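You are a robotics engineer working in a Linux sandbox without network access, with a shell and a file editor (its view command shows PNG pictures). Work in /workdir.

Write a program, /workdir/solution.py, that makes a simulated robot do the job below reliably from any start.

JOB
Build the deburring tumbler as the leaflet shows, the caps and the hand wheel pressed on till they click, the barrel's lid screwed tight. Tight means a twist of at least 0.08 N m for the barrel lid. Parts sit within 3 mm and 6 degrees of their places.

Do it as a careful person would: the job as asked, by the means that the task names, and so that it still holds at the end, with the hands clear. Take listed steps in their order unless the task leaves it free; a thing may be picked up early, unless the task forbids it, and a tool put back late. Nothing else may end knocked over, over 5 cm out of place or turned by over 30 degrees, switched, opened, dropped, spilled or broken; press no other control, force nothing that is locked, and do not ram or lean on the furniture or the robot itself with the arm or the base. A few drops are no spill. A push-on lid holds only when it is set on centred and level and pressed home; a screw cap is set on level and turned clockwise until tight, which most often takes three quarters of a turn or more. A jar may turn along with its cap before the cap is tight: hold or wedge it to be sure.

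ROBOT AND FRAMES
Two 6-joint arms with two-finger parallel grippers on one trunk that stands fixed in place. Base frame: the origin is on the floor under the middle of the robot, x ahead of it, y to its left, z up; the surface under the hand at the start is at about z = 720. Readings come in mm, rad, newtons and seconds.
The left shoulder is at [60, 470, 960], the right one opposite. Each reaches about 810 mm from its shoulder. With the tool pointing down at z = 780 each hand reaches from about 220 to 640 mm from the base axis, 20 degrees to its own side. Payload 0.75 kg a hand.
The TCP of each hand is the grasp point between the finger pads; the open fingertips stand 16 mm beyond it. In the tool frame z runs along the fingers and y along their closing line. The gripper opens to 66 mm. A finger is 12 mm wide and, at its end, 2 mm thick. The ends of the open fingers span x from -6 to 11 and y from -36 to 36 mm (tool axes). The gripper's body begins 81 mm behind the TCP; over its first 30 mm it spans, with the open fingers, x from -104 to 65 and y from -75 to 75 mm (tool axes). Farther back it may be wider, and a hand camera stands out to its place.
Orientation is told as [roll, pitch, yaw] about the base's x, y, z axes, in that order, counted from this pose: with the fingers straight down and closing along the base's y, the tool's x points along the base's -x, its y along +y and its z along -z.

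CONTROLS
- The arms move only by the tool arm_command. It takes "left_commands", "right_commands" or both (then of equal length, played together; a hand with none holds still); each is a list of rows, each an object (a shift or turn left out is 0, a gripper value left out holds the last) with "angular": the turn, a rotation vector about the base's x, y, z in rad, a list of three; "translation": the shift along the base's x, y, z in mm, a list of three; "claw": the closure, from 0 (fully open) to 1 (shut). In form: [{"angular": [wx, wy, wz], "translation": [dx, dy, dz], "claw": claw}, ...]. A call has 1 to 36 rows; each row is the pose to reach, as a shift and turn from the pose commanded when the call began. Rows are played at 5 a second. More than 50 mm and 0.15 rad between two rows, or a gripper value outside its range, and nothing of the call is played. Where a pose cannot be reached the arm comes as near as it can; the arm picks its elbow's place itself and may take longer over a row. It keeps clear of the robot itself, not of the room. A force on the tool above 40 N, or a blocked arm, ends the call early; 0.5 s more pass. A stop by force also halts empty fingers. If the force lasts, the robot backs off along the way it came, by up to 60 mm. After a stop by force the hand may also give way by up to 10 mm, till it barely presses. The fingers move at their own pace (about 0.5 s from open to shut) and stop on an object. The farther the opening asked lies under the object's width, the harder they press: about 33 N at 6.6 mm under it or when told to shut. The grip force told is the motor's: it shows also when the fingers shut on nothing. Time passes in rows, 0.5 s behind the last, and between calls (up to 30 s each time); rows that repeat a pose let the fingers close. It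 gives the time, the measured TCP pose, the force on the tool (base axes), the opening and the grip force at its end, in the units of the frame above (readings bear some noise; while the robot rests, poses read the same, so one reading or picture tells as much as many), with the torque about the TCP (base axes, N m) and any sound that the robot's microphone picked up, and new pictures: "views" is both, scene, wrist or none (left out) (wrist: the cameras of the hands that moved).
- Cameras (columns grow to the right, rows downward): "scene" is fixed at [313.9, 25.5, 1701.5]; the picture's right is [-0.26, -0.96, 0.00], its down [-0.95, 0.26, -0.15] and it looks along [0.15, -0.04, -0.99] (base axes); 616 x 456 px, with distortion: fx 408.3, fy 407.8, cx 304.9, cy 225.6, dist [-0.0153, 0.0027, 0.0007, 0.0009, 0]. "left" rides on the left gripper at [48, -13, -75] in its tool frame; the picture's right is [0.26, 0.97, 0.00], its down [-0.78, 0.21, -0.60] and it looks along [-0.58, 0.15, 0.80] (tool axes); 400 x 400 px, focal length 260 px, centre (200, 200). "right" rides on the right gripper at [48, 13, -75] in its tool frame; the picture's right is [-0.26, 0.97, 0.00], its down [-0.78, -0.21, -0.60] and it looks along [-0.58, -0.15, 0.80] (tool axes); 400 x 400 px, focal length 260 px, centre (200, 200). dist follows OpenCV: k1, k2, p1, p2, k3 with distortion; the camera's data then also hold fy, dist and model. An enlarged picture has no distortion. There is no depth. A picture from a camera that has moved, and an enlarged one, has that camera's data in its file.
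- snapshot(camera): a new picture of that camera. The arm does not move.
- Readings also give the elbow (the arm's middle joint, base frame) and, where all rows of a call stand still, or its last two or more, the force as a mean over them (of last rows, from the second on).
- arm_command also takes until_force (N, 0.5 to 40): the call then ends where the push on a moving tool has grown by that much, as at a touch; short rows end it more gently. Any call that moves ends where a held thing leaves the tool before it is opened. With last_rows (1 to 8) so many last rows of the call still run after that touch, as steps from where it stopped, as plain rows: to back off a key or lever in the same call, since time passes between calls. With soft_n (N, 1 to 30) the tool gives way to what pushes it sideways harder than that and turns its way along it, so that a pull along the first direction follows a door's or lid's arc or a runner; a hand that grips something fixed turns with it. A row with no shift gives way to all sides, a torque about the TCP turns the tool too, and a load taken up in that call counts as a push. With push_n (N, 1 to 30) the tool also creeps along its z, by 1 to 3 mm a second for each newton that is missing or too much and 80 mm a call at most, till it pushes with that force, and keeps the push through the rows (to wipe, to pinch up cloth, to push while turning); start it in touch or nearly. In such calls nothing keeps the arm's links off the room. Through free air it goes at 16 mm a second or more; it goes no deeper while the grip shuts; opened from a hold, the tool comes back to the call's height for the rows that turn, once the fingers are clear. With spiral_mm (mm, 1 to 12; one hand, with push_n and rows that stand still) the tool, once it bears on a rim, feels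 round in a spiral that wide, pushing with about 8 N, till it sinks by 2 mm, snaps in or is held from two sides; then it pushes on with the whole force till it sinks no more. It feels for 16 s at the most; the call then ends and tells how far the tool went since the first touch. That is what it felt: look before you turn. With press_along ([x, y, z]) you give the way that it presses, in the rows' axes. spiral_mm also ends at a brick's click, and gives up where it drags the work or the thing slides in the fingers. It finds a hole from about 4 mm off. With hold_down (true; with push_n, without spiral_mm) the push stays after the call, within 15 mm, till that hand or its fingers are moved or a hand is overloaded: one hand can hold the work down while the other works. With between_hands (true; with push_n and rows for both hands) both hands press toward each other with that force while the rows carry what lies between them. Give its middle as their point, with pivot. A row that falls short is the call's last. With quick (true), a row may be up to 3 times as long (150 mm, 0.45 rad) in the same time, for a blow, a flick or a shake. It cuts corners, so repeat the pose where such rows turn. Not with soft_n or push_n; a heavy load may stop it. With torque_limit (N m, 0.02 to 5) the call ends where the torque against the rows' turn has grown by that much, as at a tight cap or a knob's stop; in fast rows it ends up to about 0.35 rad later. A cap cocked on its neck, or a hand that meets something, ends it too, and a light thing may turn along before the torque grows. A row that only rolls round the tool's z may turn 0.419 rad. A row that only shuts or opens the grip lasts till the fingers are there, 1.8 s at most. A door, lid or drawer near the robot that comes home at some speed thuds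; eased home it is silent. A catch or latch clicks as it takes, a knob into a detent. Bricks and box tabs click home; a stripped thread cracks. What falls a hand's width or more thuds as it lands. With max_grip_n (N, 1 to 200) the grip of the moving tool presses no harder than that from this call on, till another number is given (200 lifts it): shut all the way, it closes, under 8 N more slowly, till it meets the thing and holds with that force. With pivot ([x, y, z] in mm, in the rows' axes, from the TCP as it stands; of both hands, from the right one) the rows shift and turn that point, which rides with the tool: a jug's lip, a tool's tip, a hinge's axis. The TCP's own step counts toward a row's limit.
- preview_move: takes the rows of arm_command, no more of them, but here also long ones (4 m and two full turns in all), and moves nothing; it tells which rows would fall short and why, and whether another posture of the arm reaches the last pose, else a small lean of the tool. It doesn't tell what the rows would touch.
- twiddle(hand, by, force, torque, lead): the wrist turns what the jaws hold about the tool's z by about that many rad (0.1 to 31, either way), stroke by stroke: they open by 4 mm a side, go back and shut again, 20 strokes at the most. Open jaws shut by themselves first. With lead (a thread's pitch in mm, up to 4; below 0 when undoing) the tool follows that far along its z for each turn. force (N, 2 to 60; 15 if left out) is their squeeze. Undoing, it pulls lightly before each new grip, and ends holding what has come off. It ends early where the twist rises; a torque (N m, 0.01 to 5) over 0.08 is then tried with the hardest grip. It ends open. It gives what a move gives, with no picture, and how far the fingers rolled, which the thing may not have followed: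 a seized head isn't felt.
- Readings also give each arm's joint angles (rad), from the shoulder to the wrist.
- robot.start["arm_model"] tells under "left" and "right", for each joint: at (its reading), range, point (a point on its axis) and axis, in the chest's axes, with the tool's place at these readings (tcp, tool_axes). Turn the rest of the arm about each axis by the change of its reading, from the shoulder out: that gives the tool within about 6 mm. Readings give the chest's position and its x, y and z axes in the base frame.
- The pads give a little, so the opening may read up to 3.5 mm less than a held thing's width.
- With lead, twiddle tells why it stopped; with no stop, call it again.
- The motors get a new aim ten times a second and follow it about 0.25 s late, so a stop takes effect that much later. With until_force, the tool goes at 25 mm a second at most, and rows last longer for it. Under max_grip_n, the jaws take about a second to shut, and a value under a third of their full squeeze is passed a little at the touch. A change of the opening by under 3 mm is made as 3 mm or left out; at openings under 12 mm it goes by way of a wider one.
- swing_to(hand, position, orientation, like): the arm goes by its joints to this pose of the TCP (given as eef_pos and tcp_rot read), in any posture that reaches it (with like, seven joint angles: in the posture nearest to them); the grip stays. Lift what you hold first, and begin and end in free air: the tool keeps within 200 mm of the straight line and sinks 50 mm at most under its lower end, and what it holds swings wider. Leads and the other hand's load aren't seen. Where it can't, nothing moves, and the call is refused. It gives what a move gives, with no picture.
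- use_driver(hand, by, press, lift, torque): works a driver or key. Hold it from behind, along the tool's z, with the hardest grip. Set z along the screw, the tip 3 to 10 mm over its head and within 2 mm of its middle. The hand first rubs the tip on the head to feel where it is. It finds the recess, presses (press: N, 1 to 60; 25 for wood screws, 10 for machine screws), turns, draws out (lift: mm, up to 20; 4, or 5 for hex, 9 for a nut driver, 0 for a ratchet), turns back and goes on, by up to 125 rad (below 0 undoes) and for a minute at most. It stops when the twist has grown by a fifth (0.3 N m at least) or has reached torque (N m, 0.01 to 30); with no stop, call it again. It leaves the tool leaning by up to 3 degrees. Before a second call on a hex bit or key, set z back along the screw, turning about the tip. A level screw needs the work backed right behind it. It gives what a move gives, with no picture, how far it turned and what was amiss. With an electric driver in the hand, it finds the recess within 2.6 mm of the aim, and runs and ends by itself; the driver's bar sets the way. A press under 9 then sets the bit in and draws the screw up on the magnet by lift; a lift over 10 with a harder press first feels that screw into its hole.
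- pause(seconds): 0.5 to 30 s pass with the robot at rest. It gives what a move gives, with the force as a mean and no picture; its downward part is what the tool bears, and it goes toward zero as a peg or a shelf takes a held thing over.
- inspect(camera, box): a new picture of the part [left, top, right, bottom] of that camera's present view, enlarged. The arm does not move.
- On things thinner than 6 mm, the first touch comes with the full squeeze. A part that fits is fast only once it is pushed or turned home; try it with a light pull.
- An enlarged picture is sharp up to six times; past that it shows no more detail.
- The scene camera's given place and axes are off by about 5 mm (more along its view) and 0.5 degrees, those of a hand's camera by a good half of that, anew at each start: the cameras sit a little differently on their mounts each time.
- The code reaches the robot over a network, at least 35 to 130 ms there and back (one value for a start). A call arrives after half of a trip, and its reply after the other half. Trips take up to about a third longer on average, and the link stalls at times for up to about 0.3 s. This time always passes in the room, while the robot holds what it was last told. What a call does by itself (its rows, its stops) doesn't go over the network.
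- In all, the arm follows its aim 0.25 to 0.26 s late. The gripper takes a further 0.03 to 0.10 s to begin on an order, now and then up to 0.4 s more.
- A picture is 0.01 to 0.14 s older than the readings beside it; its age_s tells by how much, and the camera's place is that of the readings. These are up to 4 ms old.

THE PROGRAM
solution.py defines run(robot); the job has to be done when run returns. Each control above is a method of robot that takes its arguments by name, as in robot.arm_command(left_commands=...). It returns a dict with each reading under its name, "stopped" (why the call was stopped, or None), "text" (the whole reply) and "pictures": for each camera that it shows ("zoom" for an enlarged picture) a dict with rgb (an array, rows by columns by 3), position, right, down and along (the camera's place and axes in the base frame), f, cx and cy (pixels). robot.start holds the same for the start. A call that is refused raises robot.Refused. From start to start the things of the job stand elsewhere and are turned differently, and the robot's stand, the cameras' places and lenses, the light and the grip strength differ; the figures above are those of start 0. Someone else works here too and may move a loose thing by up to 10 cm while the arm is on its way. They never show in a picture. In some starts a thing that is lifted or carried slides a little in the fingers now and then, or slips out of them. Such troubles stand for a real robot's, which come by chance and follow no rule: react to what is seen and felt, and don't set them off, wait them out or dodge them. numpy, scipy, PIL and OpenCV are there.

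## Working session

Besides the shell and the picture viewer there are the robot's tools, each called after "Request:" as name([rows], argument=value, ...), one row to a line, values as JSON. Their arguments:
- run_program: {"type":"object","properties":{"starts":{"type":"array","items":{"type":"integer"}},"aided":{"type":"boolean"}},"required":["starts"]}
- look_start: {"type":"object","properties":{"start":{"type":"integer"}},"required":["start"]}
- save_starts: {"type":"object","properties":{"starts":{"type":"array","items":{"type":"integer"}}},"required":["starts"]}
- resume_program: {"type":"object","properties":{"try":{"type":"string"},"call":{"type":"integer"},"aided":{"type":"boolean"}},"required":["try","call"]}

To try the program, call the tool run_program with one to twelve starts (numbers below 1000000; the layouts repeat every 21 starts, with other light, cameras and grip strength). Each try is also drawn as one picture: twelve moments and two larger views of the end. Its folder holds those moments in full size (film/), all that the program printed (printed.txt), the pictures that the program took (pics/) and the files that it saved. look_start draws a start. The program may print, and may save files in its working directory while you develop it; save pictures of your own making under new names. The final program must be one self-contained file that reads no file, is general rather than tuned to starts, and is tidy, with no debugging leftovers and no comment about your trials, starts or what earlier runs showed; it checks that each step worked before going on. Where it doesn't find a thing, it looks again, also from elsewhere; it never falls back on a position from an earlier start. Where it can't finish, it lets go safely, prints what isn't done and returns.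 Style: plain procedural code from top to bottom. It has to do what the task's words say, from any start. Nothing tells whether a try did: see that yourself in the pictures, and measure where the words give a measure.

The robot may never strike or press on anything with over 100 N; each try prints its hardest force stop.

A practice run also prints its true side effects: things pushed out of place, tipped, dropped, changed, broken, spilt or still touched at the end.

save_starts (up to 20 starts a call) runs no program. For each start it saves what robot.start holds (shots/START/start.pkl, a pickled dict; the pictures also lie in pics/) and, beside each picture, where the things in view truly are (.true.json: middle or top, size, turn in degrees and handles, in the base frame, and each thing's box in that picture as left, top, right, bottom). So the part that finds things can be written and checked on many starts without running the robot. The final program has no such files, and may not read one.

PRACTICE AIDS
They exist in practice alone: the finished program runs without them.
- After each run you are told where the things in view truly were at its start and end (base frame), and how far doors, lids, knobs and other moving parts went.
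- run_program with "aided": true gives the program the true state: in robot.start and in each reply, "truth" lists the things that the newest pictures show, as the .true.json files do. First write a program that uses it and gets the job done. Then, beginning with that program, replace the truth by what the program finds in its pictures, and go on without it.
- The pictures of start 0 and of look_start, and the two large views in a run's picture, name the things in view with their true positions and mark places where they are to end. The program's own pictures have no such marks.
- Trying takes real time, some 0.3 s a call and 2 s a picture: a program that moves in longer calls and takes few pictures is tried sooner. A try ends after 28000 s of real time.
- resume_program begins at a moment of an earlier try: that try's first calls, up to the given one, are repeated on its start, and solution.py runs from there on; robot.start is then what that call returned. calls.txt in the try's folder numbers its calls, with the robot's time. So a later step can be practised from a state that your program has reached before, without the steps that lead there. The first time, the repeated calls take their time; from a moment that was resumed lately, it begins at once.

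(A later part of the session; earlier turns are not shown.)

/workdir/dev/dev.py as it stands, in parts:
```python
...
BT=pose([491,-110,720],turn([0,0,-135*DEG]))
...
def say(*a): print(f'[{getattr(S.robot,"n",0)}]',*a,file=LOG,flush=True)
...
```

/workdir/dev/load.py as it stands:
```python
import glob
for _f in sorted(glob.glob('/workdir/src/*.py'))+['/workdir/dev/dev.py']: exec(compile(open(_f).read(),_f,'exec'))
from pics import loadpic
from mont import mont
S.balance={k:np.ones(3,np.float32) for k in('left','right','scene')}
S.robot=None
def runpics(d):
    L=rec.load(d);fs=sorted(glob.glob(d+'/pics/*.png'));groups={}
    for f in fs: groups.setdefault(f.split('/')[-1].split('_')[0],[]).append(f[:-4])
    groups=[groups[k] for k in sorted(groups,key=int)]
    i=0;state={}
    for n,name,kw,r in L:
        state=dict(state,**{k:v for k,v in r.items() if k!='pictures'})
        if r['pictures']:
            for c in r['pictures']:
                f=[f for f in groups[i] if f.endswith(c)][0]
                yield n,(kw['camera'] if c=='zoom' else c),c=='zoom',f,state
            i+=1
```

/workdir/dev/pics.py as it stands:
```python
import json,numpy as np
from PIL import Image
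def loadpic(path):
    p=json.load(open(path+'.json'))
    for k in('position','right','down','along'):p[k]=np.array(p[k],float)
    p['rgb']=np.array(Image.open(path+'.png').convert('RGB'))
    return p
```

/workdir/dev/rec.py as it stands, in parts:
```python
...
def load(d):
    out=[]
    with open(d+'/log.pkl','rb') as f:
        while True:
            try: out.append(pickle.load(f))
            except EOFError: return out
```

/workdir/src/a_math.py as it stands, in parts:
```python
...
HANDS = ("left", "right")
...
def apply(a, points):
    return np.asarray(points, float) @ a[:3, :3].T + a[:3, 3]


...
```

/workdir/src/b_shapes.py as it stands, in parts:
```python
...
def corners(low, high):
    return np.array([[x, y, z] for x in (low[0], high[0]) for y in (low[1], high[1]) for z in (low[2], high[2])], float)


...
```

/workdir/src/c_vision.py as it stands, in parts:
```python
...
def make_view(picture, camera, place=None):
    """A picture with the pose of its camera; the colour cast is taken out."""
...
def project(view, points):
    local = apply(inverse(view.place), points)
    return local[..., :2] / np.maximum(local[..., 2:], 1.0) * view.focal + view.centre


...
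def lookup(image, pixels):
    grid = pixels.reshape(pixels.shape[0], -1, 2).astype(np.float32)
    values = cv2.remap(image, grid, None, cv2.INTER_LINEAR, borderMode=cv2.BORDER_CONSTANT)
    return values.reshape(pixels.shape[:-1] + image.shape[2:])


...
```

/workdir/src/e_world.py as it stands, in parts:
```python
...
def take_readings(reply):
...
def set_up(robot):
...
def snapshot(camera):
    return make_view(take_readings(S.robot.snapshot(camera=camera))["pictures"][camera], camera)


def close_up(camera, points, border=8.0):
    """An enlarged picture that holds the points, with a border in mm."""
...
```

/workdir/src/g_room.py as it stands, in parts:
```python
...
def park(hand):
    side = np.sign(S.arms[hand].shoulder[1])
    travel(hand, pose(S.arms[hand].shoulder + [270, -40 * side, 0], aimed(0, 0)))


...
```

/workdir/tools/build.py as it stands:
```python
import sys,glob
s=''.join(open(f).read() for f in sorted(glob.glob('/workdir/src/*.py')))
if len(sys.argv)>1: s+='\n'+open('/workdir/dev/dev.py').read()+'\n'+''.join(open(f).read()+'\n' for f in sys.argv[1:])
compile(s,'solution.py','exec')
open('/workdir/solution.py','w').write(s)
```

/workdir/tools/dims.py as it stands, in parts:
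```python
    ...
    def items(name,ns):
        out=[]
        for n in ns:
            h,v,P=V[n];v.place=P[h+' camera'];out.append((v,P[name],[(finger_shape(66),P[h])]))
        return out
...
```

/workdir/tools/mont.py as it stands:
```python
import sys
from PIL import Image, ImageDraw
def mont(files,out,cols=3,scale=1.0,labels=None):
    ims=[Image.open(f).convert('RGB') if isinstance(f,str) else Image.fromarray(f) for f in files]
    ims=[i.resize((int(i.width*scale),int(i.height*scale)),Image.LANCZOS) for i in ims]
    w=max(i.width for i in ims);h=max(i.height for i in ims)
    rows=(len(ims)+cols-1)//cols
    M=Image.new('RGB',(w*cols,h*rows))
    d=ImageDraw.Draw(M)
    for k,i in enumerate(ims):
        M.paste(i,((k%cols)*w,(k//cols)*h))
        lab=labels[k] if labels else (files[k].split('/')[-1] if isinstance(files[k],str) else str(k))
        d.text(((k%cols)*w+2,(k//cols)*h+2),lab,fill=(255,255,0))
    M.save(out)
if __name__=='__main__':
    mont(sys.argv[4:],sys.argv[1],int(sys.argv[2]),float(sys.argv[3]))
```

View /workdir/v/sc.png

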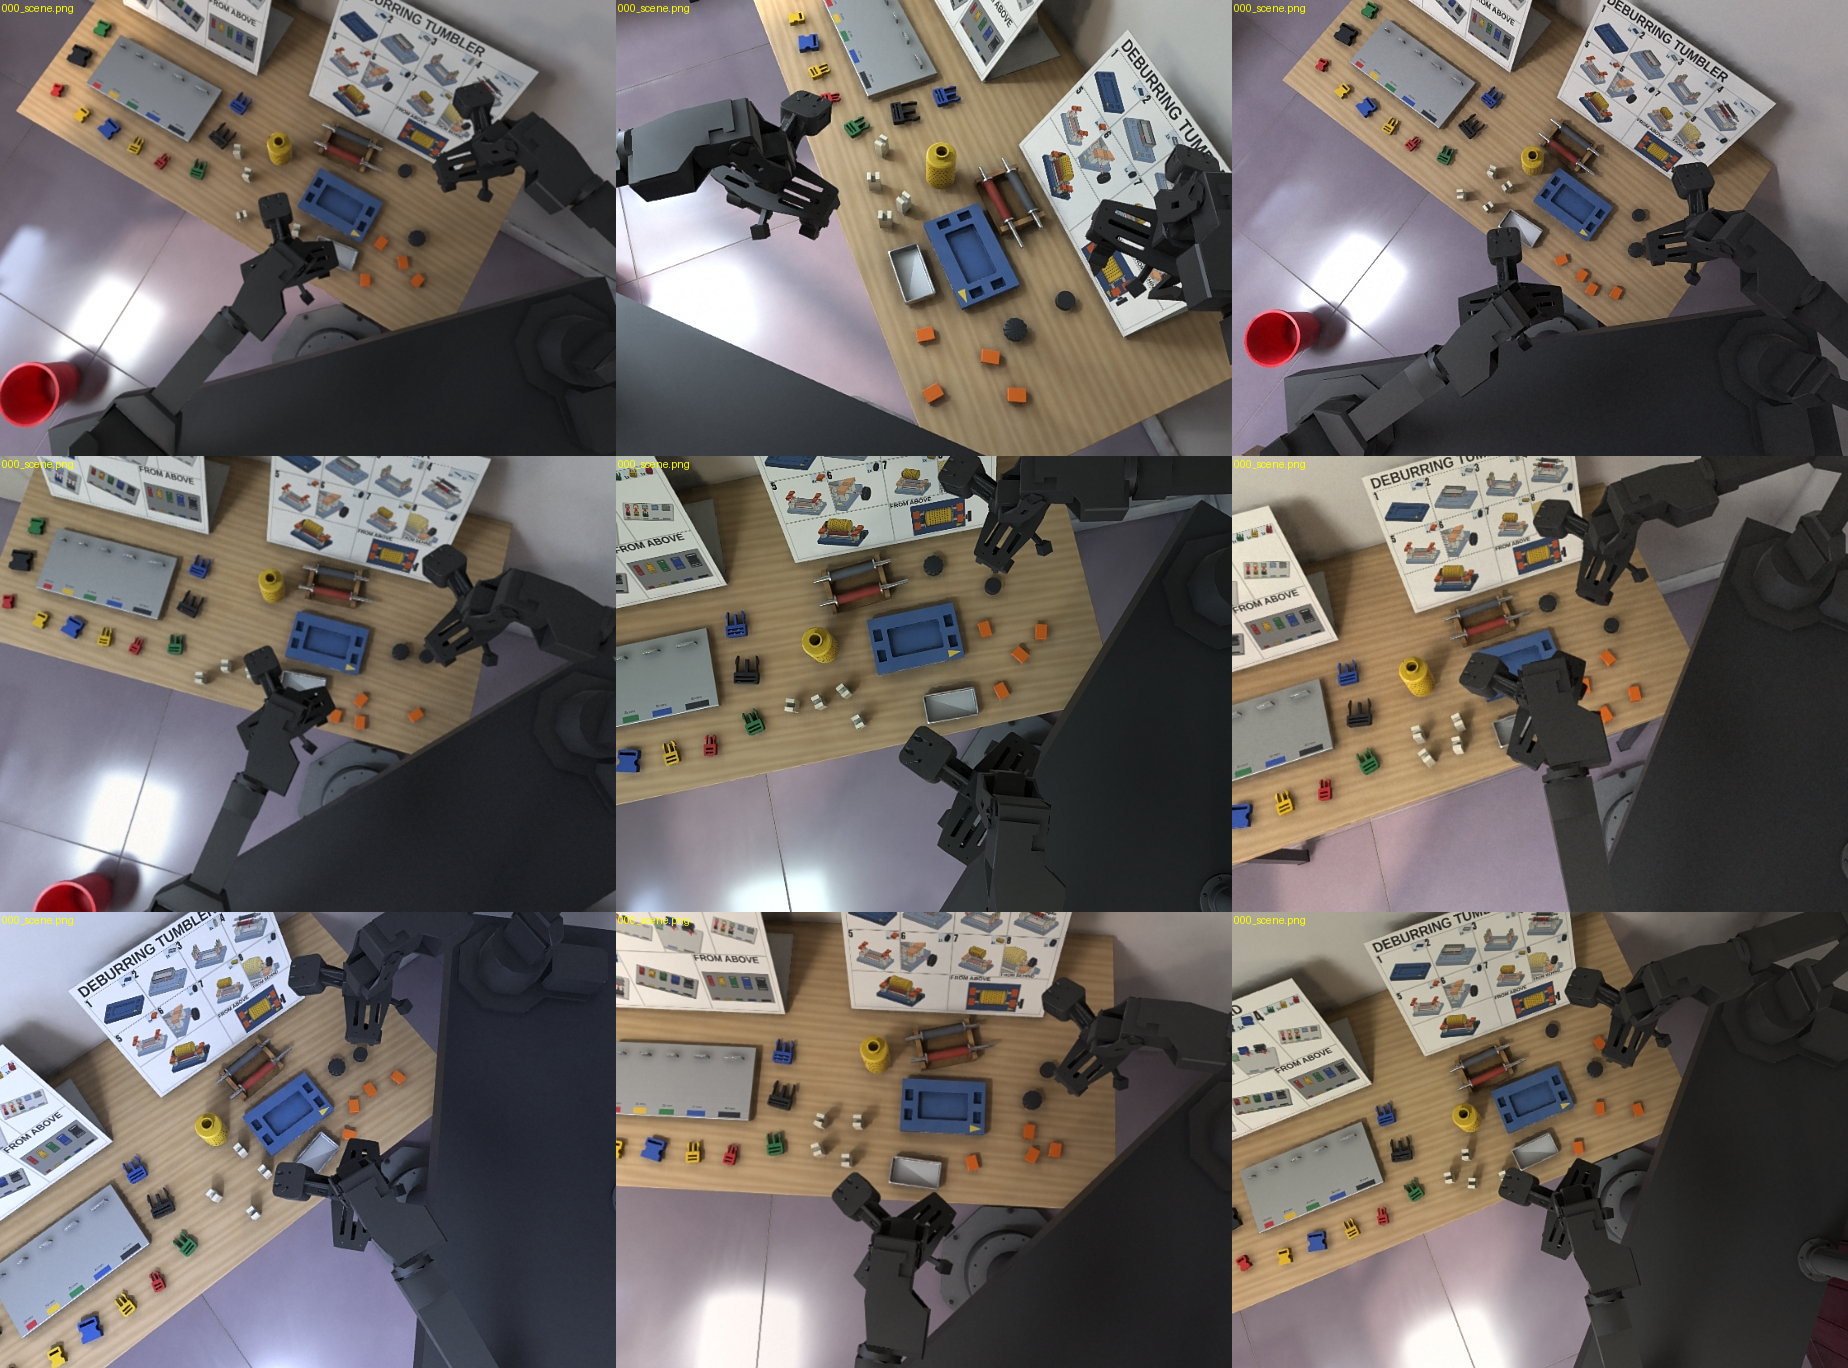

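```bash
cd /workdir && cat > exp/d1.py <<'E'
def run(robot):
    robot=rec.Rec(robot);set_up(robot)
    for h in HANDS: park(h)
    r=take_readings(robot.snapshot(camera='scene'));full=r['pictures']['scene'];v=make_view(full,'scene')
    P=apply(BT,corners([-330,-215,0],[300,230,0]));px=project(v,P);H,W=v.image.shape[:2]
    poly=cv2.convexHull(px.astype(np.float32));tiles=[]
    w,h=W//5,H//5
    for y in range(0,H-h+1,h-3):
        for x in range(0,W-w+1,w-3):
            box=np.float32([[x,y],[x+w,y],[x+w,y+h],[x,y+h]])
            if cv2.intersectConvexConvex(poly,box)[0]>150:
                tiles.append(robot.inspect(camera='scene',box=[x,y,x+w,y+h])['pictures']['zoom'])
    pickle.dump(dict(full=full,tiles=tiles,reply={k:x for k,x in r.items() if k!='pictures'},start=robot.start),open('data.pkl','wb'))
    say(len(tiles))
E
python3 tools/build.py exp/d1.py
```

```text
(no output)
```

Request:
run_program(starts=[0,1,2,3,4,5,6,7,8,9], aided=true)

```text
start 0: the program ran to its end; ended at 8 s after 14 calls; force stops 0; side effects: none; picture: runs/033_start0/film.png
truly, at the start (base frame, mm): chip pan middle [379.0, -64.0, 730.0], turned -126.0 degrees; bearing block middle [683.0, 98.0, 743.0], turned -109.0 degrees; bearing block middle [523.0, 125.0, 743.0], turned -179.0 degrees; bearing block middle [619.0, 89.0, 743.0], turned -125.0 degrees; bearing block middle [457.0, 10.0, 743.0], turned -121.0 degrees; drive roller middle [603.0, -161.0, 740.0], turned 140.0 degrees; idle roller middle [648.0, -185.0, 740.0], turned 140.0 degrees; tumbler barrel middle [656.0, -2.0, 769.0], turned 37.0 degrees; bearing cap middle [267.0, -239.0, 726.0], turned -147.0 degrees; bearing cap middle [300.0, -119.0, 726.0], turned -108.0 degrees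; bearing cap middle [317.0, -218.0, 726.0], turned -96.0 degrees; bearing cap middle [376.0, -181.0, 726.0], turned -143.0 degrees; hand wheel middle [364.0, -267.0, 729.0], turned 16.0 degrees; barrel lid middle [534.0, -291.0, 727.0], turned 32.0 degrees; tumbler base middle [491.0, -110.0, 730.0], turned -135.0 degrees; leaflet middle [710.0, -328.0, 853.0], turned -135.0 degrees
truly, at the end (base frame, mm): chip pan middle [379.0, -64.0, 730.0], turned -126.0 degrees; bearing block middle [683.0, 98.0, 743.0], turned -109.0 degrees; bearing block middle [523.0, 125.0, 743.0], turned -179.0 degrees; bearing block middle [619.0, 89.0, 743.0], turned -125.0 degrees; bearing block middle [457.0, 10.0, 743.0], turned -121.0 degrees; drive roller middle [603.0, -161.0, 740.0], turned 140.0 degrees; idle roller middle [648.0, -185.0, 740.0], turned 140.0 degrees; tumbler barrel middle [656.0, -2.0, 769.0], turned 37.0 degrees; bearing cap middle [267.0, -239.0, 726.0], turned -147.0 degrees; bearing cap middle [300.0, -119.0, 726.0], turned -108.0 degrees; bearing cap middle [317.0, -218.0, 726.0], turned -96.0 degrees; bearing cap middle [376.0, -181.0, 726.0], turned -143.0 degrees; hand wheel middle [364.0, -267.0, 729.0], turned 16.0 degrees; barrel lid middle [534.0, -291.0, 727.0], turned 32.0 degrees; leaflet middle [710.0, -328.0, 853.0], turned -135.0 degrees; tumbler base middle [491.0, -110.0, 730.0], turned -135.0 degrees

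start 1: the program ran to its end; ended at 8 s after 18 calls; force stops 0; side effects: none; picture: runs/033_start1/film.png
truly, at the start (base frame, mm): chip pan middle [417.0, -24.0, 730.0], turned -139.0 degrees; bearing block middle [493.0, 60.0, 743.0], turned -160.0 degrees; bearing block middle [559.0, 113.0, 743.0], turned -155.0 degrees; bearing block middle [637.0, 132.0, 743.0], turned -101.0 degrees; bearing block middle [538.0, 42.0, 743.0], turned -110.0 degrees; drive roller middle [602.0, -129.0, 740.0], turned 135.0 degrees; idle roller middle [645.0, -157.0, 740.0], turned 135.0 degrees; tumbler barrel middle [628.0, 3.0, 769.0], turned 65.0 degrees; bearing cap middle [288.0, -267.0, 726.0], turned -162.0 degrees; bearing cap middle [324.0, -89.0, 726.0], turned -145.0 degrees; bearing cap middle [239.0, -137.0, 726.0], turned -129.0 degrees; bearing cap middle [331.0, -206.0, 726.0], turned -167.0 degrees; hand wheel middle [390.0, -230.0, 729.0], turned 65.0 degrees; barrel lid middle [475.0, -296.0, 727.0], turned 62.0 degrees; leaflet middle [669.0, -332.0, 853.0], turned -137.0 degrees; tumbler base middle [491.0, -110.0, 730.0], turned -135.0 degrees
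truly, at the end (base frame, mm): chip pan middle [417.0, -24.0, 730.0], turned -139.0 degrees; bearing block middle [493.0, 60.0, 743.0], turned -160.0 degrees; bearing block middle [559.0, 113.0, 743.0], turned -155.0 degrees; bearing block middle [637.0, 132.0, 743.0], turned -101.0 degrees; bearing block middle [538.0, 42.0, 743.0], turned -110.0 degrees; drive roller middle [602.0, -129.0, 740.0], turned 135.0 degrees; idle roller middle [645.0, -157.0, 740.0], turned 135.0 degrees; tumbler barrel middle [628.0, 3.0, 769.0], turned 65.0 degrees; bearing cap middle [288.0, -267.0, 726.0], turned -162.0 degrees; bearing cap middle [324.0, -89.0, 726.0], turned -145.0 degrees; bearing cap middle [239.0, -137.0, 726.0], turned -129.0 degrees; bearing cap middle [331.0, -206.0, 726.0], turned -167.0 degrees; hand wheel middle [390.0, -230.0, 729.0], turned 65.0 degrees; barrel lid middle [475.0, -296.0, 727.0], turned 62.0 degrees; leaflet middle [669.0, -332.0, 853.0], turned -137.0 degrees; tumbler base middle [491.0, -110.0, 730.0], turned -135.0 degrees

start 2: the program ran to its end; ended at 10 s after 14 calls; force stops 0; side effects: none; picture: runs/033_start2/film.png
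truly, at the start (base frame, mm): chip pan middle [447.0, 34.0, 730.0], turned -132.0 degrees; bearing block middle [553.0, 174.0, 743.0], turned -95.0 degrees; bearing block middle [511.0, 107.0, 743.0], turned -152.0 degrees; bearing block middle [602.0, 86.0, 743.0], turned -123.0 degrees; bearing block middle [557.0, 53.0, 743.0], turned -154.0 degrees; drive roller middle [624.0, -113.0, 740.0], turned 134.0 degrees; idle roller middle [667.0, -142.0, 740.0], turned 134.0 degrees; tumbler barrel middle [611.0, -21.0, 769.0], turned 23.0 degrees; bearing cap middle [249.0, -185.0, 726.0], turned -130.0 degrees; bearing cap middle [268.0, -125.0, 726.0], turned -130.0 degrees; bearing cap middle [352.0, -59.0, 726.0], turned -165.0 degrees; bearing cap middle [305.0, -105.0, 726.0], turned -134.0 degrees; hand wheel middle [350.0, -253.0, 729.0], turned 40.0 degrees; barrel lid middle [439.0, -277.0, 727.0], turned 7.0 degrees; tumbler base middle [491.0, -110.0, 730.0], turned -135.0 degrees; leaflet middle [710.0, -328.0, 853.0], turned -135.0 degrees
truly, at the end (base frame, mm): chip pan middle [447.0, 34.0, 730.0], turned -132.0 degrees; bearing block middle [553.0, 174.0, 743.0], turned -95.0 degrees; bearing block middle [511.0, 107.0, 743.0], turned -152.0 degrees; bearing block middle [602.0, 86.0, 743.0], turned -123.0 degrees; bearing block middle [557.0, 53.0, 743.0], turned -154.0 degrees; drive roller middle [624.0, -113.0, 740.0], turned 134.0 degrees; idle roller middle [667.0, -142.0, 740.0], turned 134.0 degrees; tumbler barrel middle [611.0, -21.0, 769.0], turned 23.0 degrees; bearing cap middle [249.0, -185.0, 726.0], turned -130.0 degrees; bearing cap middle [268.0, -125.0, 726.0], turned -130.0 degrees; bearing cap middle [352.0, -59.0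, 726.0], turned -165.0 degrees; bearing cap middle [305.0, -105.0, 726.0], turned -134.0 degrees; hand wheel middle [350.0, -253.0, 729.0], turned 40.0 degrees; barrel lid middle [439.0, -277.0, 727.0], turned 7.0 degrees; leaflet middle [710.0, -328.0, 853.0], turned -135.0 degrees; tumbler base middle [491.0, -110.0, 730.0], turned -135.0 degrees

start 3: the program ran to its end; ended at 9 s after 15 calls; force stops 0; side effects: none; picture: runs/033_start3/film.png
truly, at the start (base frame, mm): chip pan middle [430.0, -8.0, 730.0], turned -131.0 degrees; bearing block middle [564.0, 188.0, 743.0], turned -124.0 degrees; bearing block middle [559.0, 124.0, 743.0], turned -124.0 degrees; bearing block middle [494.0, 49.0, 743.0], turned -128.0 degrees; bearing block middle [515.0, 82.0, 743.0], turned -104.0 degrees; drive roller middle [583.0, -188.0, 740.0], turned 138.0 degrees; idle roller middle [627.0, -213.0, 740.0], turned 138.0 degrees; tumbler barrel middle [668.0, -62.0, 769.0], turned 80.0 degrees; bearing cap middle [241.0, -203.0, 726.0], turned -177.0 degrees; bearing cap middle [333.0, -40.0, 726.0], turned -140.0 degrees; bearing cap middle [291.0, -82.0, 726.0], turned -125.0 degrees; bearing cap middle [335.0, -110.0, 726.0], turned -161.0 degrees; hand wheel middle [386.0, -250.0, 729.0], turned 21.0 degrees; barrel lid middle [346.0, -299.0, 727.0], turned 53.0 degrees; tumbler base middle [491.0, -110.0, 730.0], turned -135.0 degrees; roller rest middle [608.0, -196.0, 731.0], turned -132.0 degrees
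truly, at the end (base frame, mm): chip pan middle [430.0, -8.0, 730.0], turned -131.0 degrees; bearing block middle [564.0, 188.0, 743.0], turned -124.0 degrees; bearing block middle [559.0, 124.0, 743.0], turned -124.0 degrees; bearing block middle [494.0, 49.0, 743.0], turned -128.0 degrees; bearing block middle [515.0, 82.0, 743.0], turned -104.0 degrees; drive roller middle [583.0, -188.0, 740.0], turned 138.0 degrees; idle roller middle [627.0, -213.0, 740.0], turned 138.0 degrees; tumbler barrel middle [668.0, -62.0, 769.0], turned 80.0 degrees; bearing cap middle [241.0, -203.0, 726.0], turned -177.0 degrees; bearing cap middle [333.0, -40.0, 726.0], turned -140.0 degrees; bearing cap middle [291.0, -82.0, 726.0], turned -125.0 degrees; bearing cap middle [335.0, -110.0, 726.0], turned -161.0 degrees; hand wheel middle [386.0, -250.0, 729.0], turned 21.0 degrees; barrel lid middle [346.0, -299.0, 727.0], turned 53.0 degrees; leaflet middle [710.0, -328.0, 853.0], turned -135.0 degrees; tumbler base middle [491.0, -110.0, 730.0], turned -135.0 degrees

start 4: the program ran to its end; ended at 9 s after 17 calls; force stops 0; side effects: none; picture: runs/033_start4/film.png
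truly, at the start (base frame, mm): chip pan middle [360.0, -35.0, 730.0], turned -137.0 degrees; bearing block middle [620.0, 134.0, 743.0], turned -154.0 degrees; bearing block middle [493.0, 90.0, 743.0], turned -117.0 degrees; bearing block middle [579.0, 100.0, 743.0], turned -120.0 degrees; bearing block middle [550.0, 56.0, 743.0], turned -107.0 degrees; drive roller middle [629.0, -131.0, 740.0], turned 139.0 degrees; idle roller middle [674.0, -155.0, 740.0], turned 139.0 degrees; tumbler barrel middle [634.0, 6.0, 769.0], turned 60.0 degrees; bearing cap middle [288.0, -260.0, 726.0], turned -151.0 degrees; bearing cap middle [291.0, -114.0, 726.0], turned -119.0 degrees; bearing cap middle [298.0, -197.0, 726.0], turned -99.0 degrees; bearing cap middle [385.0, -202.0, 726.0], turned -131.0 degrees; hand wheel middle [543.0, -256.0, 729.0], turned 56.0 degrees; barrel lid middle [419.0, -288.0, 727.0], turned 34.0 degrees; tumbler base middle [491.0, -110.0, 730.0], turned -135.0 degrees; leaflet middle [703.0, -325.0, 853.0], turned -136.0 degrees
truly, at the end (base frame, mm): chip pan middle [360.0, -35.0, 730.0], turned -137.0 degrees; bearing block middle [620.0, 134.0, 743.0], turned -154.0 degrees; bearing block middle [493.0, 90.0, 743.0], turned -117.0 degrees; bearing block middle [579.0, 100.0, 743.0], turned -120.0 degrees; bearing block middle [550.0, 56.0, 743.0], turned -107.0 degrees; drive roller middle [629.0, -131.0, 740.0], turned 139.0 degrees; idle roller middle [674.0, -155.0, 740.0], turned 139.0 degrees; tumbler barrel middle [634.0, 6.0, 769.0], turned 60.0 degrees; bearing cap middle [288.0, -260.0, 726.0], turned -151.0 degrees; bearing cap middle [291.0, -114.0, 726.0], turned -119.0 degrees; bearing cap middle [298.0, -197.0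, 726.0], turned -99.0 degrees; bearing cap middle [385.0, -202.0, 726.0], turned -131.0 degrees; hand wheel middle [543.0, -256.0, 729.0], turned 56.0 degrees; barrel lid middle [419.0, -288.0, 727.0], turned 34.0 degrees; leaflet middle [703.0, -325.0, 853.0], turned -136.0 degrees; tumbler base middle [491.0, -110.0, 730.0], turned -135.0 degrees

start 5: the program ran to its end; ended at 9 s after 15 calls; force stops 0; side effects: none; picture: runs/033_start5/film.png
truly, at the start (base frame, mm): chip pan middle [426.0, 12.0, 730.0], turned -134.0 degrees; bearing block middle [562.0, 150.0, 743.0], turned -115.0 degrees; bearing block middle [519.0, 102.0, 743.0], turned -143.0 degrees; bearing block middle [601.0, 116.0, 743.0], turned -137.0 degrees; bearing block middle [541.0, 60.0, 743.0], turned -129.0 degrees; drive roller middle [587.0, -166.0, 740.0], turned 137.0 degrees; idle roller middle [631.0, -192.0, 740.0], turned 137.0 degrees; tumbler barrel middle [658.0, 15.0, 769.0], turned 77.0 degrees; bearing cap middle [244.0, -158.0, 726.0], turned -144.0 degrees; bearing cap middle [282.0, -89.0, 726.0], turned -124.0 degrees; bearing cap middle [326.0, -209.0, 726.0], turned -115.0 degrees; bearing cap middle [346.0, -128.0, 726.0], turned -148.0 degrees; hand wheel middle [499.0, -274.0, 729.0], turned 75.0 degrees; barrel lid middle [349.0, -287.0, 727.0], turned 76.0 degrees; tumbler base middle [491.0, -110.0, 730.0], turned -135.0 degrees; roller rest middle [612.0, -174.0, 731.0], turned -133.0 degrees
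truly, at the end (base frame, mm): chip pan middle [426.0, 12.0, 730.0], turned -134.0 degrees; bearing block middle [562.0, 150.0, 743.0], turned -115.0 degrees; bearing block middle [519.0, 102.0, 743.0], turned -143.0 degrees; bearing block middle [601.0, 116.0, 743.0], turned -137.0 degrees; bearing block middle [541.0, 60.0, 743.0], turned -129.0 degrees; drive roller middle [587.0, -166.0, 740.0], turned 137.0 degrees; idle roller middle [631.0, -192.0, 740.0], turned 137.0 degrees; tumbler barrel middle [658.0, 15.0, 769.0], turned 77.0 degrees; bearing cap middle [244.0, -158.0, 726.0], turned -144.0 degrees; bearing cap middle [282.0, -89.0, 726.0], turned -124.0 degrees; bearing cap middle [326.0, -209.0, 726.0], turned -115.0 degrees; bearing cap middle [346.0, -128.0, 726.0], turned -148.0 degrees; hand wheel middle [499.0, -274.0, 729.0], turned 75.0 degrees; barrel lid middle [349.0, -287.0, 727.0], turned 76.0 degrees; leaflet middle [684.0, -344.0, 853.0], turned -134.0 degrees; tumbler base middle [491.0, -110.0, 730.0], turned -135.0 degrees

start 6: the program ran to its end; ended at 9 s after 15 calls; force stops 0; side effects: none; picture: runs/033_start6/film.png
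truly, at the start (base frame, mm): chip pan middle [417.0, -20.0, 730.0], turned -123.0 degrees; bearing block middle [522.0, 30.0, 743.0], turned -127.0 degrees; bearing block middle [533.0, 120.0, 743.0], turned -133.0 degrees; bearing block middle [623.0, 96.0, 743.0], turned -122.0 degrees; bearing block middle [583.0, -10.0, 743.0], turned -129.0 degrees; drive roller middle [566.0, -197.0, 740.0], turned 140.0 degrees; idle roller middle [611.0, -221.0, 740.0], turned 140.0 degrees; tumbler barrel middle [649.0, -44.0, 769.0], turned 34.0 degrees; bearing cap middle [251.0, -231.0, 726.0], turned -123.0 degrees; bearing cap middle [349.0, -80.0, 726.0], turned -97.0 degrees; bearing cap middle [313.0, -193.0, 726.0], turned -141.0 degrees; bearing cap middle [346.0, -149.0, 726.0], turned -168.0 degrees; hand wheel middle [396.0, -236.0, 729.0], turned 59.0 degrees; barrel lid middle [344.0, -277.0, 727.0], turned 71.0 degrees; tumbler base middle [491.0, -110.0, 730.0], turned -135.0 degrees; roller rest middle [592.0, -204.0, 731.0], turned -130.0 degrees
truly, at the end (base frame, mm): chip pan middle [417.0, -20.0, 730.0], turned -123.0 degrees; bearing block middle [522.0, 30.0, 743.0], turned -127.0 degrees; bearing block middle [533.0, 120.0, 743.0], turned -133.0 degrees; bearing block middle [623.0, 96.0, 743.0], turned -122.0 degrees; bearing block middle [583.0, -10.0, 743.0], turned -129.0 degrees; drive roller middle [566.0, -197.0, 740.0], turned 140.0 degrees; idle roller middle [611.0, -221.0, 740.0], turned 140.0 degrees; tumbler barrel middle [649.0, -44.0, 769.0], turned 34.0 degrees; bearing cap middle [251.0, -231.0, 726.0], turned -123.0 degrees; bearing cap middle [349.0, -80.0, 726.0], turned -97.0 degrees; bearing cap middle [313.0,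 -193.0, 726.0], turned -141.0 degrees; bearing cap middle [346.0, -149.0, 726.0], turned -168.0 degrees; hand wheel middle [396.0, -236.0, 729.0], turned 59.0 degrees; barrel lid middle [344.0, -277.0, 727.0], turned 71.0 degrees; roller rest middle [592.0, -204.0, 731.0], turned -130.0 degrees; leaflet middle [710.0, -328.0, 853.0], turned -135.0 degrees

start 7: the program ran to its end; ended at 8 s after 14 calls; force stops 0; side effects: none; picture: runs/033_start7/film.png
truly, at the start (base frame, mm): chip pan middle [427.0, 27.0, 730.0], turned -140.0 degrees; bearing block middle [595.0, 145.0, 743.0], turned -112.0 degrees; bearing block middle [539.0, 115.0, 743.0], turned -132.0 degrees; bearing block middle [637.0, 100.0, 743.0], turned -150.0 degrees; bearing block middle [584.0, 45.0, 743.0], turned -135.0 degrees; drive roller middle [563.0, -203.0, 740.0], turned 149.0 degrees; idle roller middle [611.0, -219.0, 740.0], turned 149.0 degrees; tumbler barrel middle [662.0, -75.0, 769.0], turned 22.0 degrees; bearing cap middle [266.0, -222.0, 726.0], turned -143.0 degrees; bearing cap middle [363.0, -75.0, 726.0], turned -118.0 degrees; bearing cap middle [290.0, -179.0, 726.0], turned -160.0 degrees; bearing cap middle [331.0, -208.0, 726.0], turned -142.0 degrees; hand wheel middle [375.0, -259.0, 729.0], turned 55.0 degrees; barrel lid middle [400.0, -333.0, 727.0], turned 34.0 degrees; tumbler base middle [491.0, -110.0, 730.0], turned -135.0 degrees; roller rest middle [589.0, -206.0, 731.0], turned -121.0 degrees
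truly, at the end (base frame, mm): chip pan middle [427.0, 27.0, 730.0], turned -140.0 degrees; bearing block middle [595.0, 145.0, 743.0], turned -112.0 degrees; bearing block middle [539.0, 115.0, 743.0], turned -132.0 degrees; bearing block middle [637.0, 100.0, 743.0], turned -150.0 degrees; bearing block middle [584.0, 45.0, 743.0], turned -135.0 degrees; drive roller middle [563.0, -203.0, 740.0], turned 149.0 degrees; idle roller middle [611.0, -219.0, 740.0], turned 149.0 degrees; tumbler barrel middle [662.0, -75.0, 769.0], turned 22.0 degrees; bearing cap middle [266.0, -222.0, 726.0], turned -143.0 degrees; bearing cap middle [363.0, -75.0, 726.0], turned -118.0 degrees; bearing cap middle [290.0, -179.0, 726.0], turned -160.0 degrees; bearing cap middle [331.0, -208.0, 726.0], turned -142.0 degrees; hand wheel middle [375.0, -259.0, 729.0], turned 55.0 degrees; barrel lid middle [400.0, -333.0, 727.0], turned 34.0 degrees; roller rest middle [589.0, -206.0, 731.0], turned -121.0 degrees; leaflet middle [710.0, -328.0, 853.0], turned -135.0 degrees

start 8: the program ran to its end; ended at 9 s after 15 calls; force stops 0; side effects: none; picture: runs/033_start8/film.png
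truly, at the start (base frame, mm): chip pan middle [436.0, 8.0, 730.0], turned -133.0 degrees; bearing block middle [599.0, 144.0, 743.0], turned -146.0 degrees; bearing block middle [481.0, 91.0, 743.0], turned -134.0 degrees; bearing block middle [543.0, 134.0, 743.0], turned -161.0 degrees; bearing block middle [584.0, 78.0, 743.0], turned -155.0 degrees; drive roller middle [608.0, -130.0, 740.0], turned 137.0 degrees; idle roller middle [652.0, -156.0, 740.0], turned 137.0 degrees; tumbler barrel middle [614.0, -3.0, 769.0], turned 31.0 degrees; bearing cap middle [242.0, -186.0, 726.0], turned -140.0 degrees; bearing cap middle [343.0, -42.0, 726.0], turned -150.0 degrees; bearing cap middle [390.0, -309.0, 726.0], turned -119.0 degrees; bearing cap middle [330.0, -153.0, 726.0], turned -155.0 degrees; hand wheel middle [377.0, -240.0, 729.0], turned 27.0 degrees; barrel lid middle [514.0, -294.0, 727.0], turned 31.0 degrees; tumbler base middle [491.0, -110.0, 730.0], turned -135.0 degrees; roller rest middle [633.0, -138.0, 731.0], turned -133.0 degrees
truly, at the end (base frame, mm): chip pan middle [436.0, 8.0, 730.0], turned -133.0 degrees; bearing block middle [599.0, 144.0, 743.0], turned -146.0 degrees; bearing block middle [481.0, 91.0, 743.0], turned -134.0 degrees; bearing block middle [543.0, 134.0, 743.0], turned -161.0 degrees; bearing block middle [584.0, 78.0, 743.0], turned -155.0 degrees; drive roller middle [608.0, -130.0, 740.0], turned 137.0 degrees; idle roller middle [652.0, -156.0, 740.0], turned 137.0 degrees; tumbler barrel middle [614.0, -3.0, 769.0], turned 31.0 degrees; bearing cap middle [242.0, -186.0, 726.0], turned -140.0 degrees; bearing cap middle [343.0, -42.0, 726.0], turned -150.0 degrees; bearing cap middle [390.0, -309.0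, 726.0], turned -119.0 degrees; bearing cap middle [330.0, -153.0, 726.0], turned -155.0 degrees; hand wheel middle [377.0, -240.0, 729.0], turned 27.0 degrees; barrel lid middle [514.0, -294.0, 727.0], turned 31.0 degrees; leaflet middle [699.0, -324.0, 853.0], turned -136.0 degrees; tumbler base middle [491.0, -110.0, 730.0], turned -135.0 degrees

start 9: the program ran to its end; ended at 9 s after 18 calls; force stops 0; side effects: none; picture: runs/033_start9/film.png
truly, at the start (base frame, mm): chip pan middle [375.0, -38.0, 730.0], turned -149.0 degrees; bearing block middle [568.0, 115.0, 743.0], turned -160.0 degrees; bearing block middle [455.0, 80.0, 743.0], turned -139.0 degrees; bearing block middle [546.0, 16.0, 743.0], turned -127.0 degrees; bearing block middle [628.0, -33.0, 743.0], turned -157.0 degrees; drive roller middle [603.0, -135.0, 740.0], turned 131.0 degrees; idle roller middle [644.0, -166.0, 740.0], turned 131.0 degrees; tumbler barrel middle [648.0, 40.0, 769.0], turned 35.0 degrees; bearing cap middle [243.0, -228.0, 726.0], turned -135.0 degrees; bearing cap middle [261.0, -119.0, 726.0], turned -92.0 degrees; bearing cap middle [314.0, -273.0, 726.0], turned -122.0 degrees; bearing cap middle [348.0, -176.0, 726.0], turned -150.0 degrees; hand wheel middle [398.0, -236.0, 729.0], turned 66.0 degrees; barrel lid middle [396.0, -336.0, 727.0], turned 32.0 degrees; tumbler base middle [491.0, -110.0, 730.0], turned -135.0 degrees; roller rest middle [627.0, -147.0, 731.0], turned -139.0 degrees
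truly, at the end (base frame, mm): chip pan middle [375.0, -38.0, 730.0], turned -149.0 degrees; bearing block middle [568.0, 115.0, 743.0], turned -160.0 degrees; bearing block middle [455.0, 80.0, 743.0], turned -139.0 degrees; bearing block middle [546.0, 16.0, 743.0], turned -127.0 degrees; bearing block middle [628.0, -33.0, 743.0], turned -157.0 degrees; drive roller middle [603.0, -135.0, 740.0], turned 131.0 degrees; idle roller middle [644.0, -166.0, 740.0], turned 131.0 degrees; tumbler barrel middle [648.0, 40.0, 769.0], turned 35.0 degrees; bearing cap middle [243.0, -228.0, 726.0], turned -135.0 degrees; bearing cap middle [261.0, -119.0, 726.0], turned -92.0 degrees; bearing cap middle [314.0, -273.0, 726.0], turned -122.0 degrees; bearing cap middle [348.0, -176.0, 726.0], turned -150.0 degrees; hand wheel middle [398.0, -236.0, 729.0], turned 66.0 degrees; barrel lid middle [396.0, -336.0, 727.0], turned 32.0 degrees; tumbler base middle [491.0, -110.0, 730.0], turned -135.0 degrees; leaflet middle [724.0, -294.0, 853.0], turned -136.0 degrees
```

```bash
cd /workdir && cat > dev/fake.py <<'E'
"""offline robot whose scene camera is a stored mosaic"""
exec(open('/workdir/dev/load.py').read())
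class Fake:
    def __init__(s,path):
        d=pickle.load(open(path,'rb'));s.d=d;s.start=d['start'];s.n=0;s.pics=0
        f=d['full'];s.k=k=5;H,W=f['rgb'].shape[:2];s.F=f['f']*k;s.C=(np.array([f['cx'],f['cy']])+.5)*k-.5
        K=np.array([[f['f'],0,f['cx']],[0,f.get('fy',f['f']),f['cy']],[0,0,1]]);s.K=np.array([[s.F,0,s.C[0]],[0,s.F,s.C[1]],[0,0,1]])
        m=cv2.initUndistortRectifyMap(K,np.array(f.get('dist') or [0]*5,float),None,s.K,(W*k,H*k),cv2.CV_32FC1)
        s.M=cv2.remap(f['rgb'],*m,cv2.INTER_LINEAR);s.A=np.c_[f['right'],f['down'],f['along']]
        for t in d['tiles']:
            Kt=np.array([[t['f'],0,t['cx']],[0,t['f'],t['cy']],[0,0,1]]);At=np.c_[t['right'],t['down'],t['along']]
            Hm=s.K@s.A.T@At@np.linalg.inv(Kt)
            w=cv2.warpPerspective(t['rgb'],Hm,(W*k,H*k),flags=cv2.INTER_CUBIC);mk=cv2.warpPerspective(np.full(t['rgb'].shape[:2],255,np.uint8),Hm,(W*k,H*k))
            mk=cv2.erode(mk,np.ones((7,7)))==255;s.M[mk]=w[mk]
    def snapshot(s,camera): s.pics+=1;return dict(s.d['reply'],pictures={'scene':s.d['full']})
    def inspect(s,camera,box):
        s.pics+=1;f=s.d['full'];H,W=f['rgb'].shape[:2];z=min(W/(box[2]-box[0]),H/(box[3]-box[1]))
        F=f['f']*z;c=(np.array([f['cx'],f['cy']])-box[:2]+.5)*z-.5;K=np.array([[F,0,c[0]],[0,F,c[1]],[0,0,1]])
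        M=cv2.GaussianBlur(s.M,(0,0),.4*s.k/z) if z<4 else s.M
        return dict(pictures={'zoom':dict(rgb=cv2.warpPerspective(M,K@np.linalg.inv(s.K),(W,H)),f=F,cx=c[0],cy=c[1],position=f['position'],right=f['right'],down=f['down'],along=f['along'])})
def fake(i,run='033'):
    r=Fake(glob.glob(f'/workdir/runs/*_start{i}/data.pkl')[-1]);set_up(r);take_readings(r.d['reply']);return r
E
python3 - <<'E'
exec(open('/workdir/dev/fake.py').read())
ims=[]
for i in range(6):
    r=fake(i)
    t=r.d['tiles'][0];print({k:(v if k!='rgb' else v.shape) for k,v in t.items()} if i==0 else '',r.d['full']['f'])
    v=close_up('scene',apply(BT,corners([-330,-215,0],[300,230,0])))
    v=SimpleNamespace(image=r.M,focal=r.F,centre=r.C,place=v.place)
    xs,ys=np.meshgrid(np.arange(-380,340,.8),np.arange(260,-230,-.8))
    ims.append(lookup(v.image,project(v,apply(BT,np.dstack([xs,ys,0*xs])))))
mont(ims,'v/a.png',2,1)
E
```

```text
Traceback (most recent call last):
  File "<stdin>", line 4, in <module>
  File "<string>", line 22, in fake
  File "<string>", line 8, in __init__
ValueError: The truth value of an array with more than one element is ambiguous. Use a.any() or a.all()
```

View /workdir/v/a.png

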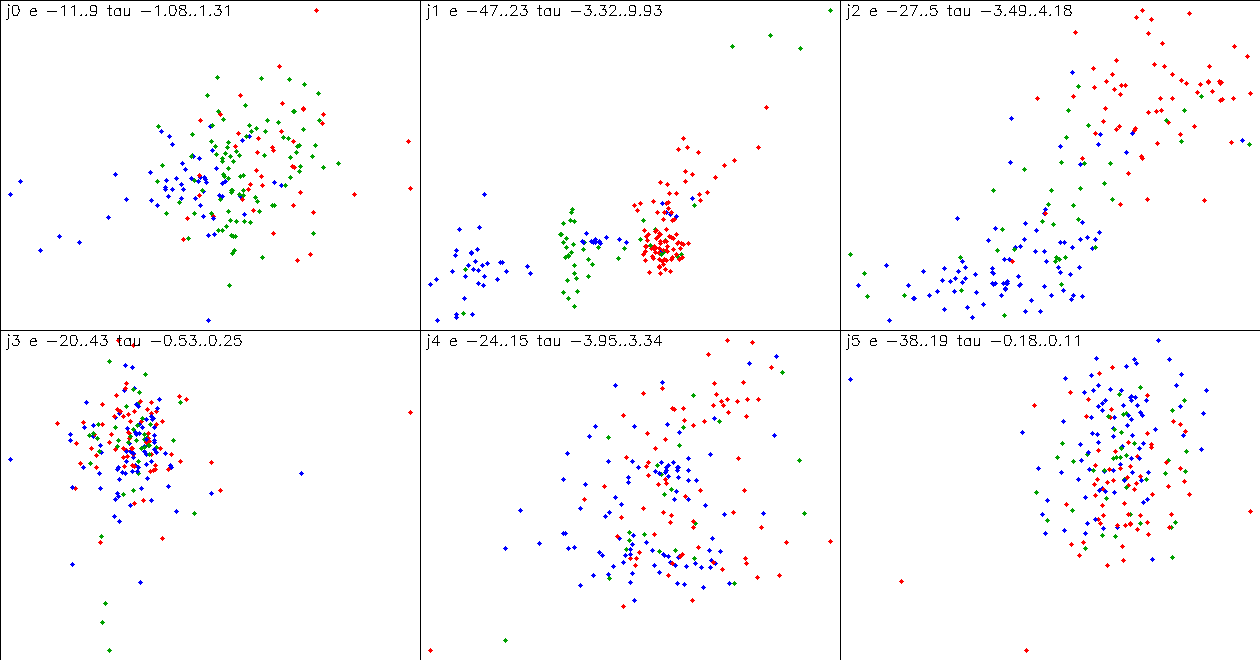

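```bash
cd /workdir && sed -i "s/np.array(f.get('dist') or \[0\]\*5,float)/np.array(f['dist'] if f.get('dist') is not None else [0]*5,float)/" dev/fake.py && python3 - <<'E'
exec(open('/workdir/dev/fake.py').read())
ims=[]
for i in range(6):
    r=fake(i)
    t=r.d['tiles'][0];print({k:(v if k!='rgb' else v.shape) for k,v in t.items()} if i==0 else '',r.d['full']['f'])
    v=close_up('scene',apply(BT,corners([-330,-215,0],[300,230,0])))
    v=SimpleNamespace(image=r.M,focal=r.F,centre=r.C,place=v.place)
    xs,ys=np.meshgrid(np.arange(-380,340,.8),np.arange(260,-230,-.8))
    ims.append(lookup(v.image,project(v,apply(BT,np.dstack([xs,ys,0*xs])))))
mont(ims,'v/a1.png',2,1)
E
```

```text
{'position': array([ 313.9,   25.5, 1701.5]), 'right': array([-0.26, -0.96,  0.  ]), 'down': array([-0.95,  0.26, -0.15]), 'along': array([ 0.15, -0.04, -0.99]), 'f': 2017.5, 'cx': 325.5, 'cy': 1122.9, 'age_s': 0.103, 'rgb': (456, 616, 3)} 408.3
 528.4
 377.7
 421.4
 493.8
 478.9
```

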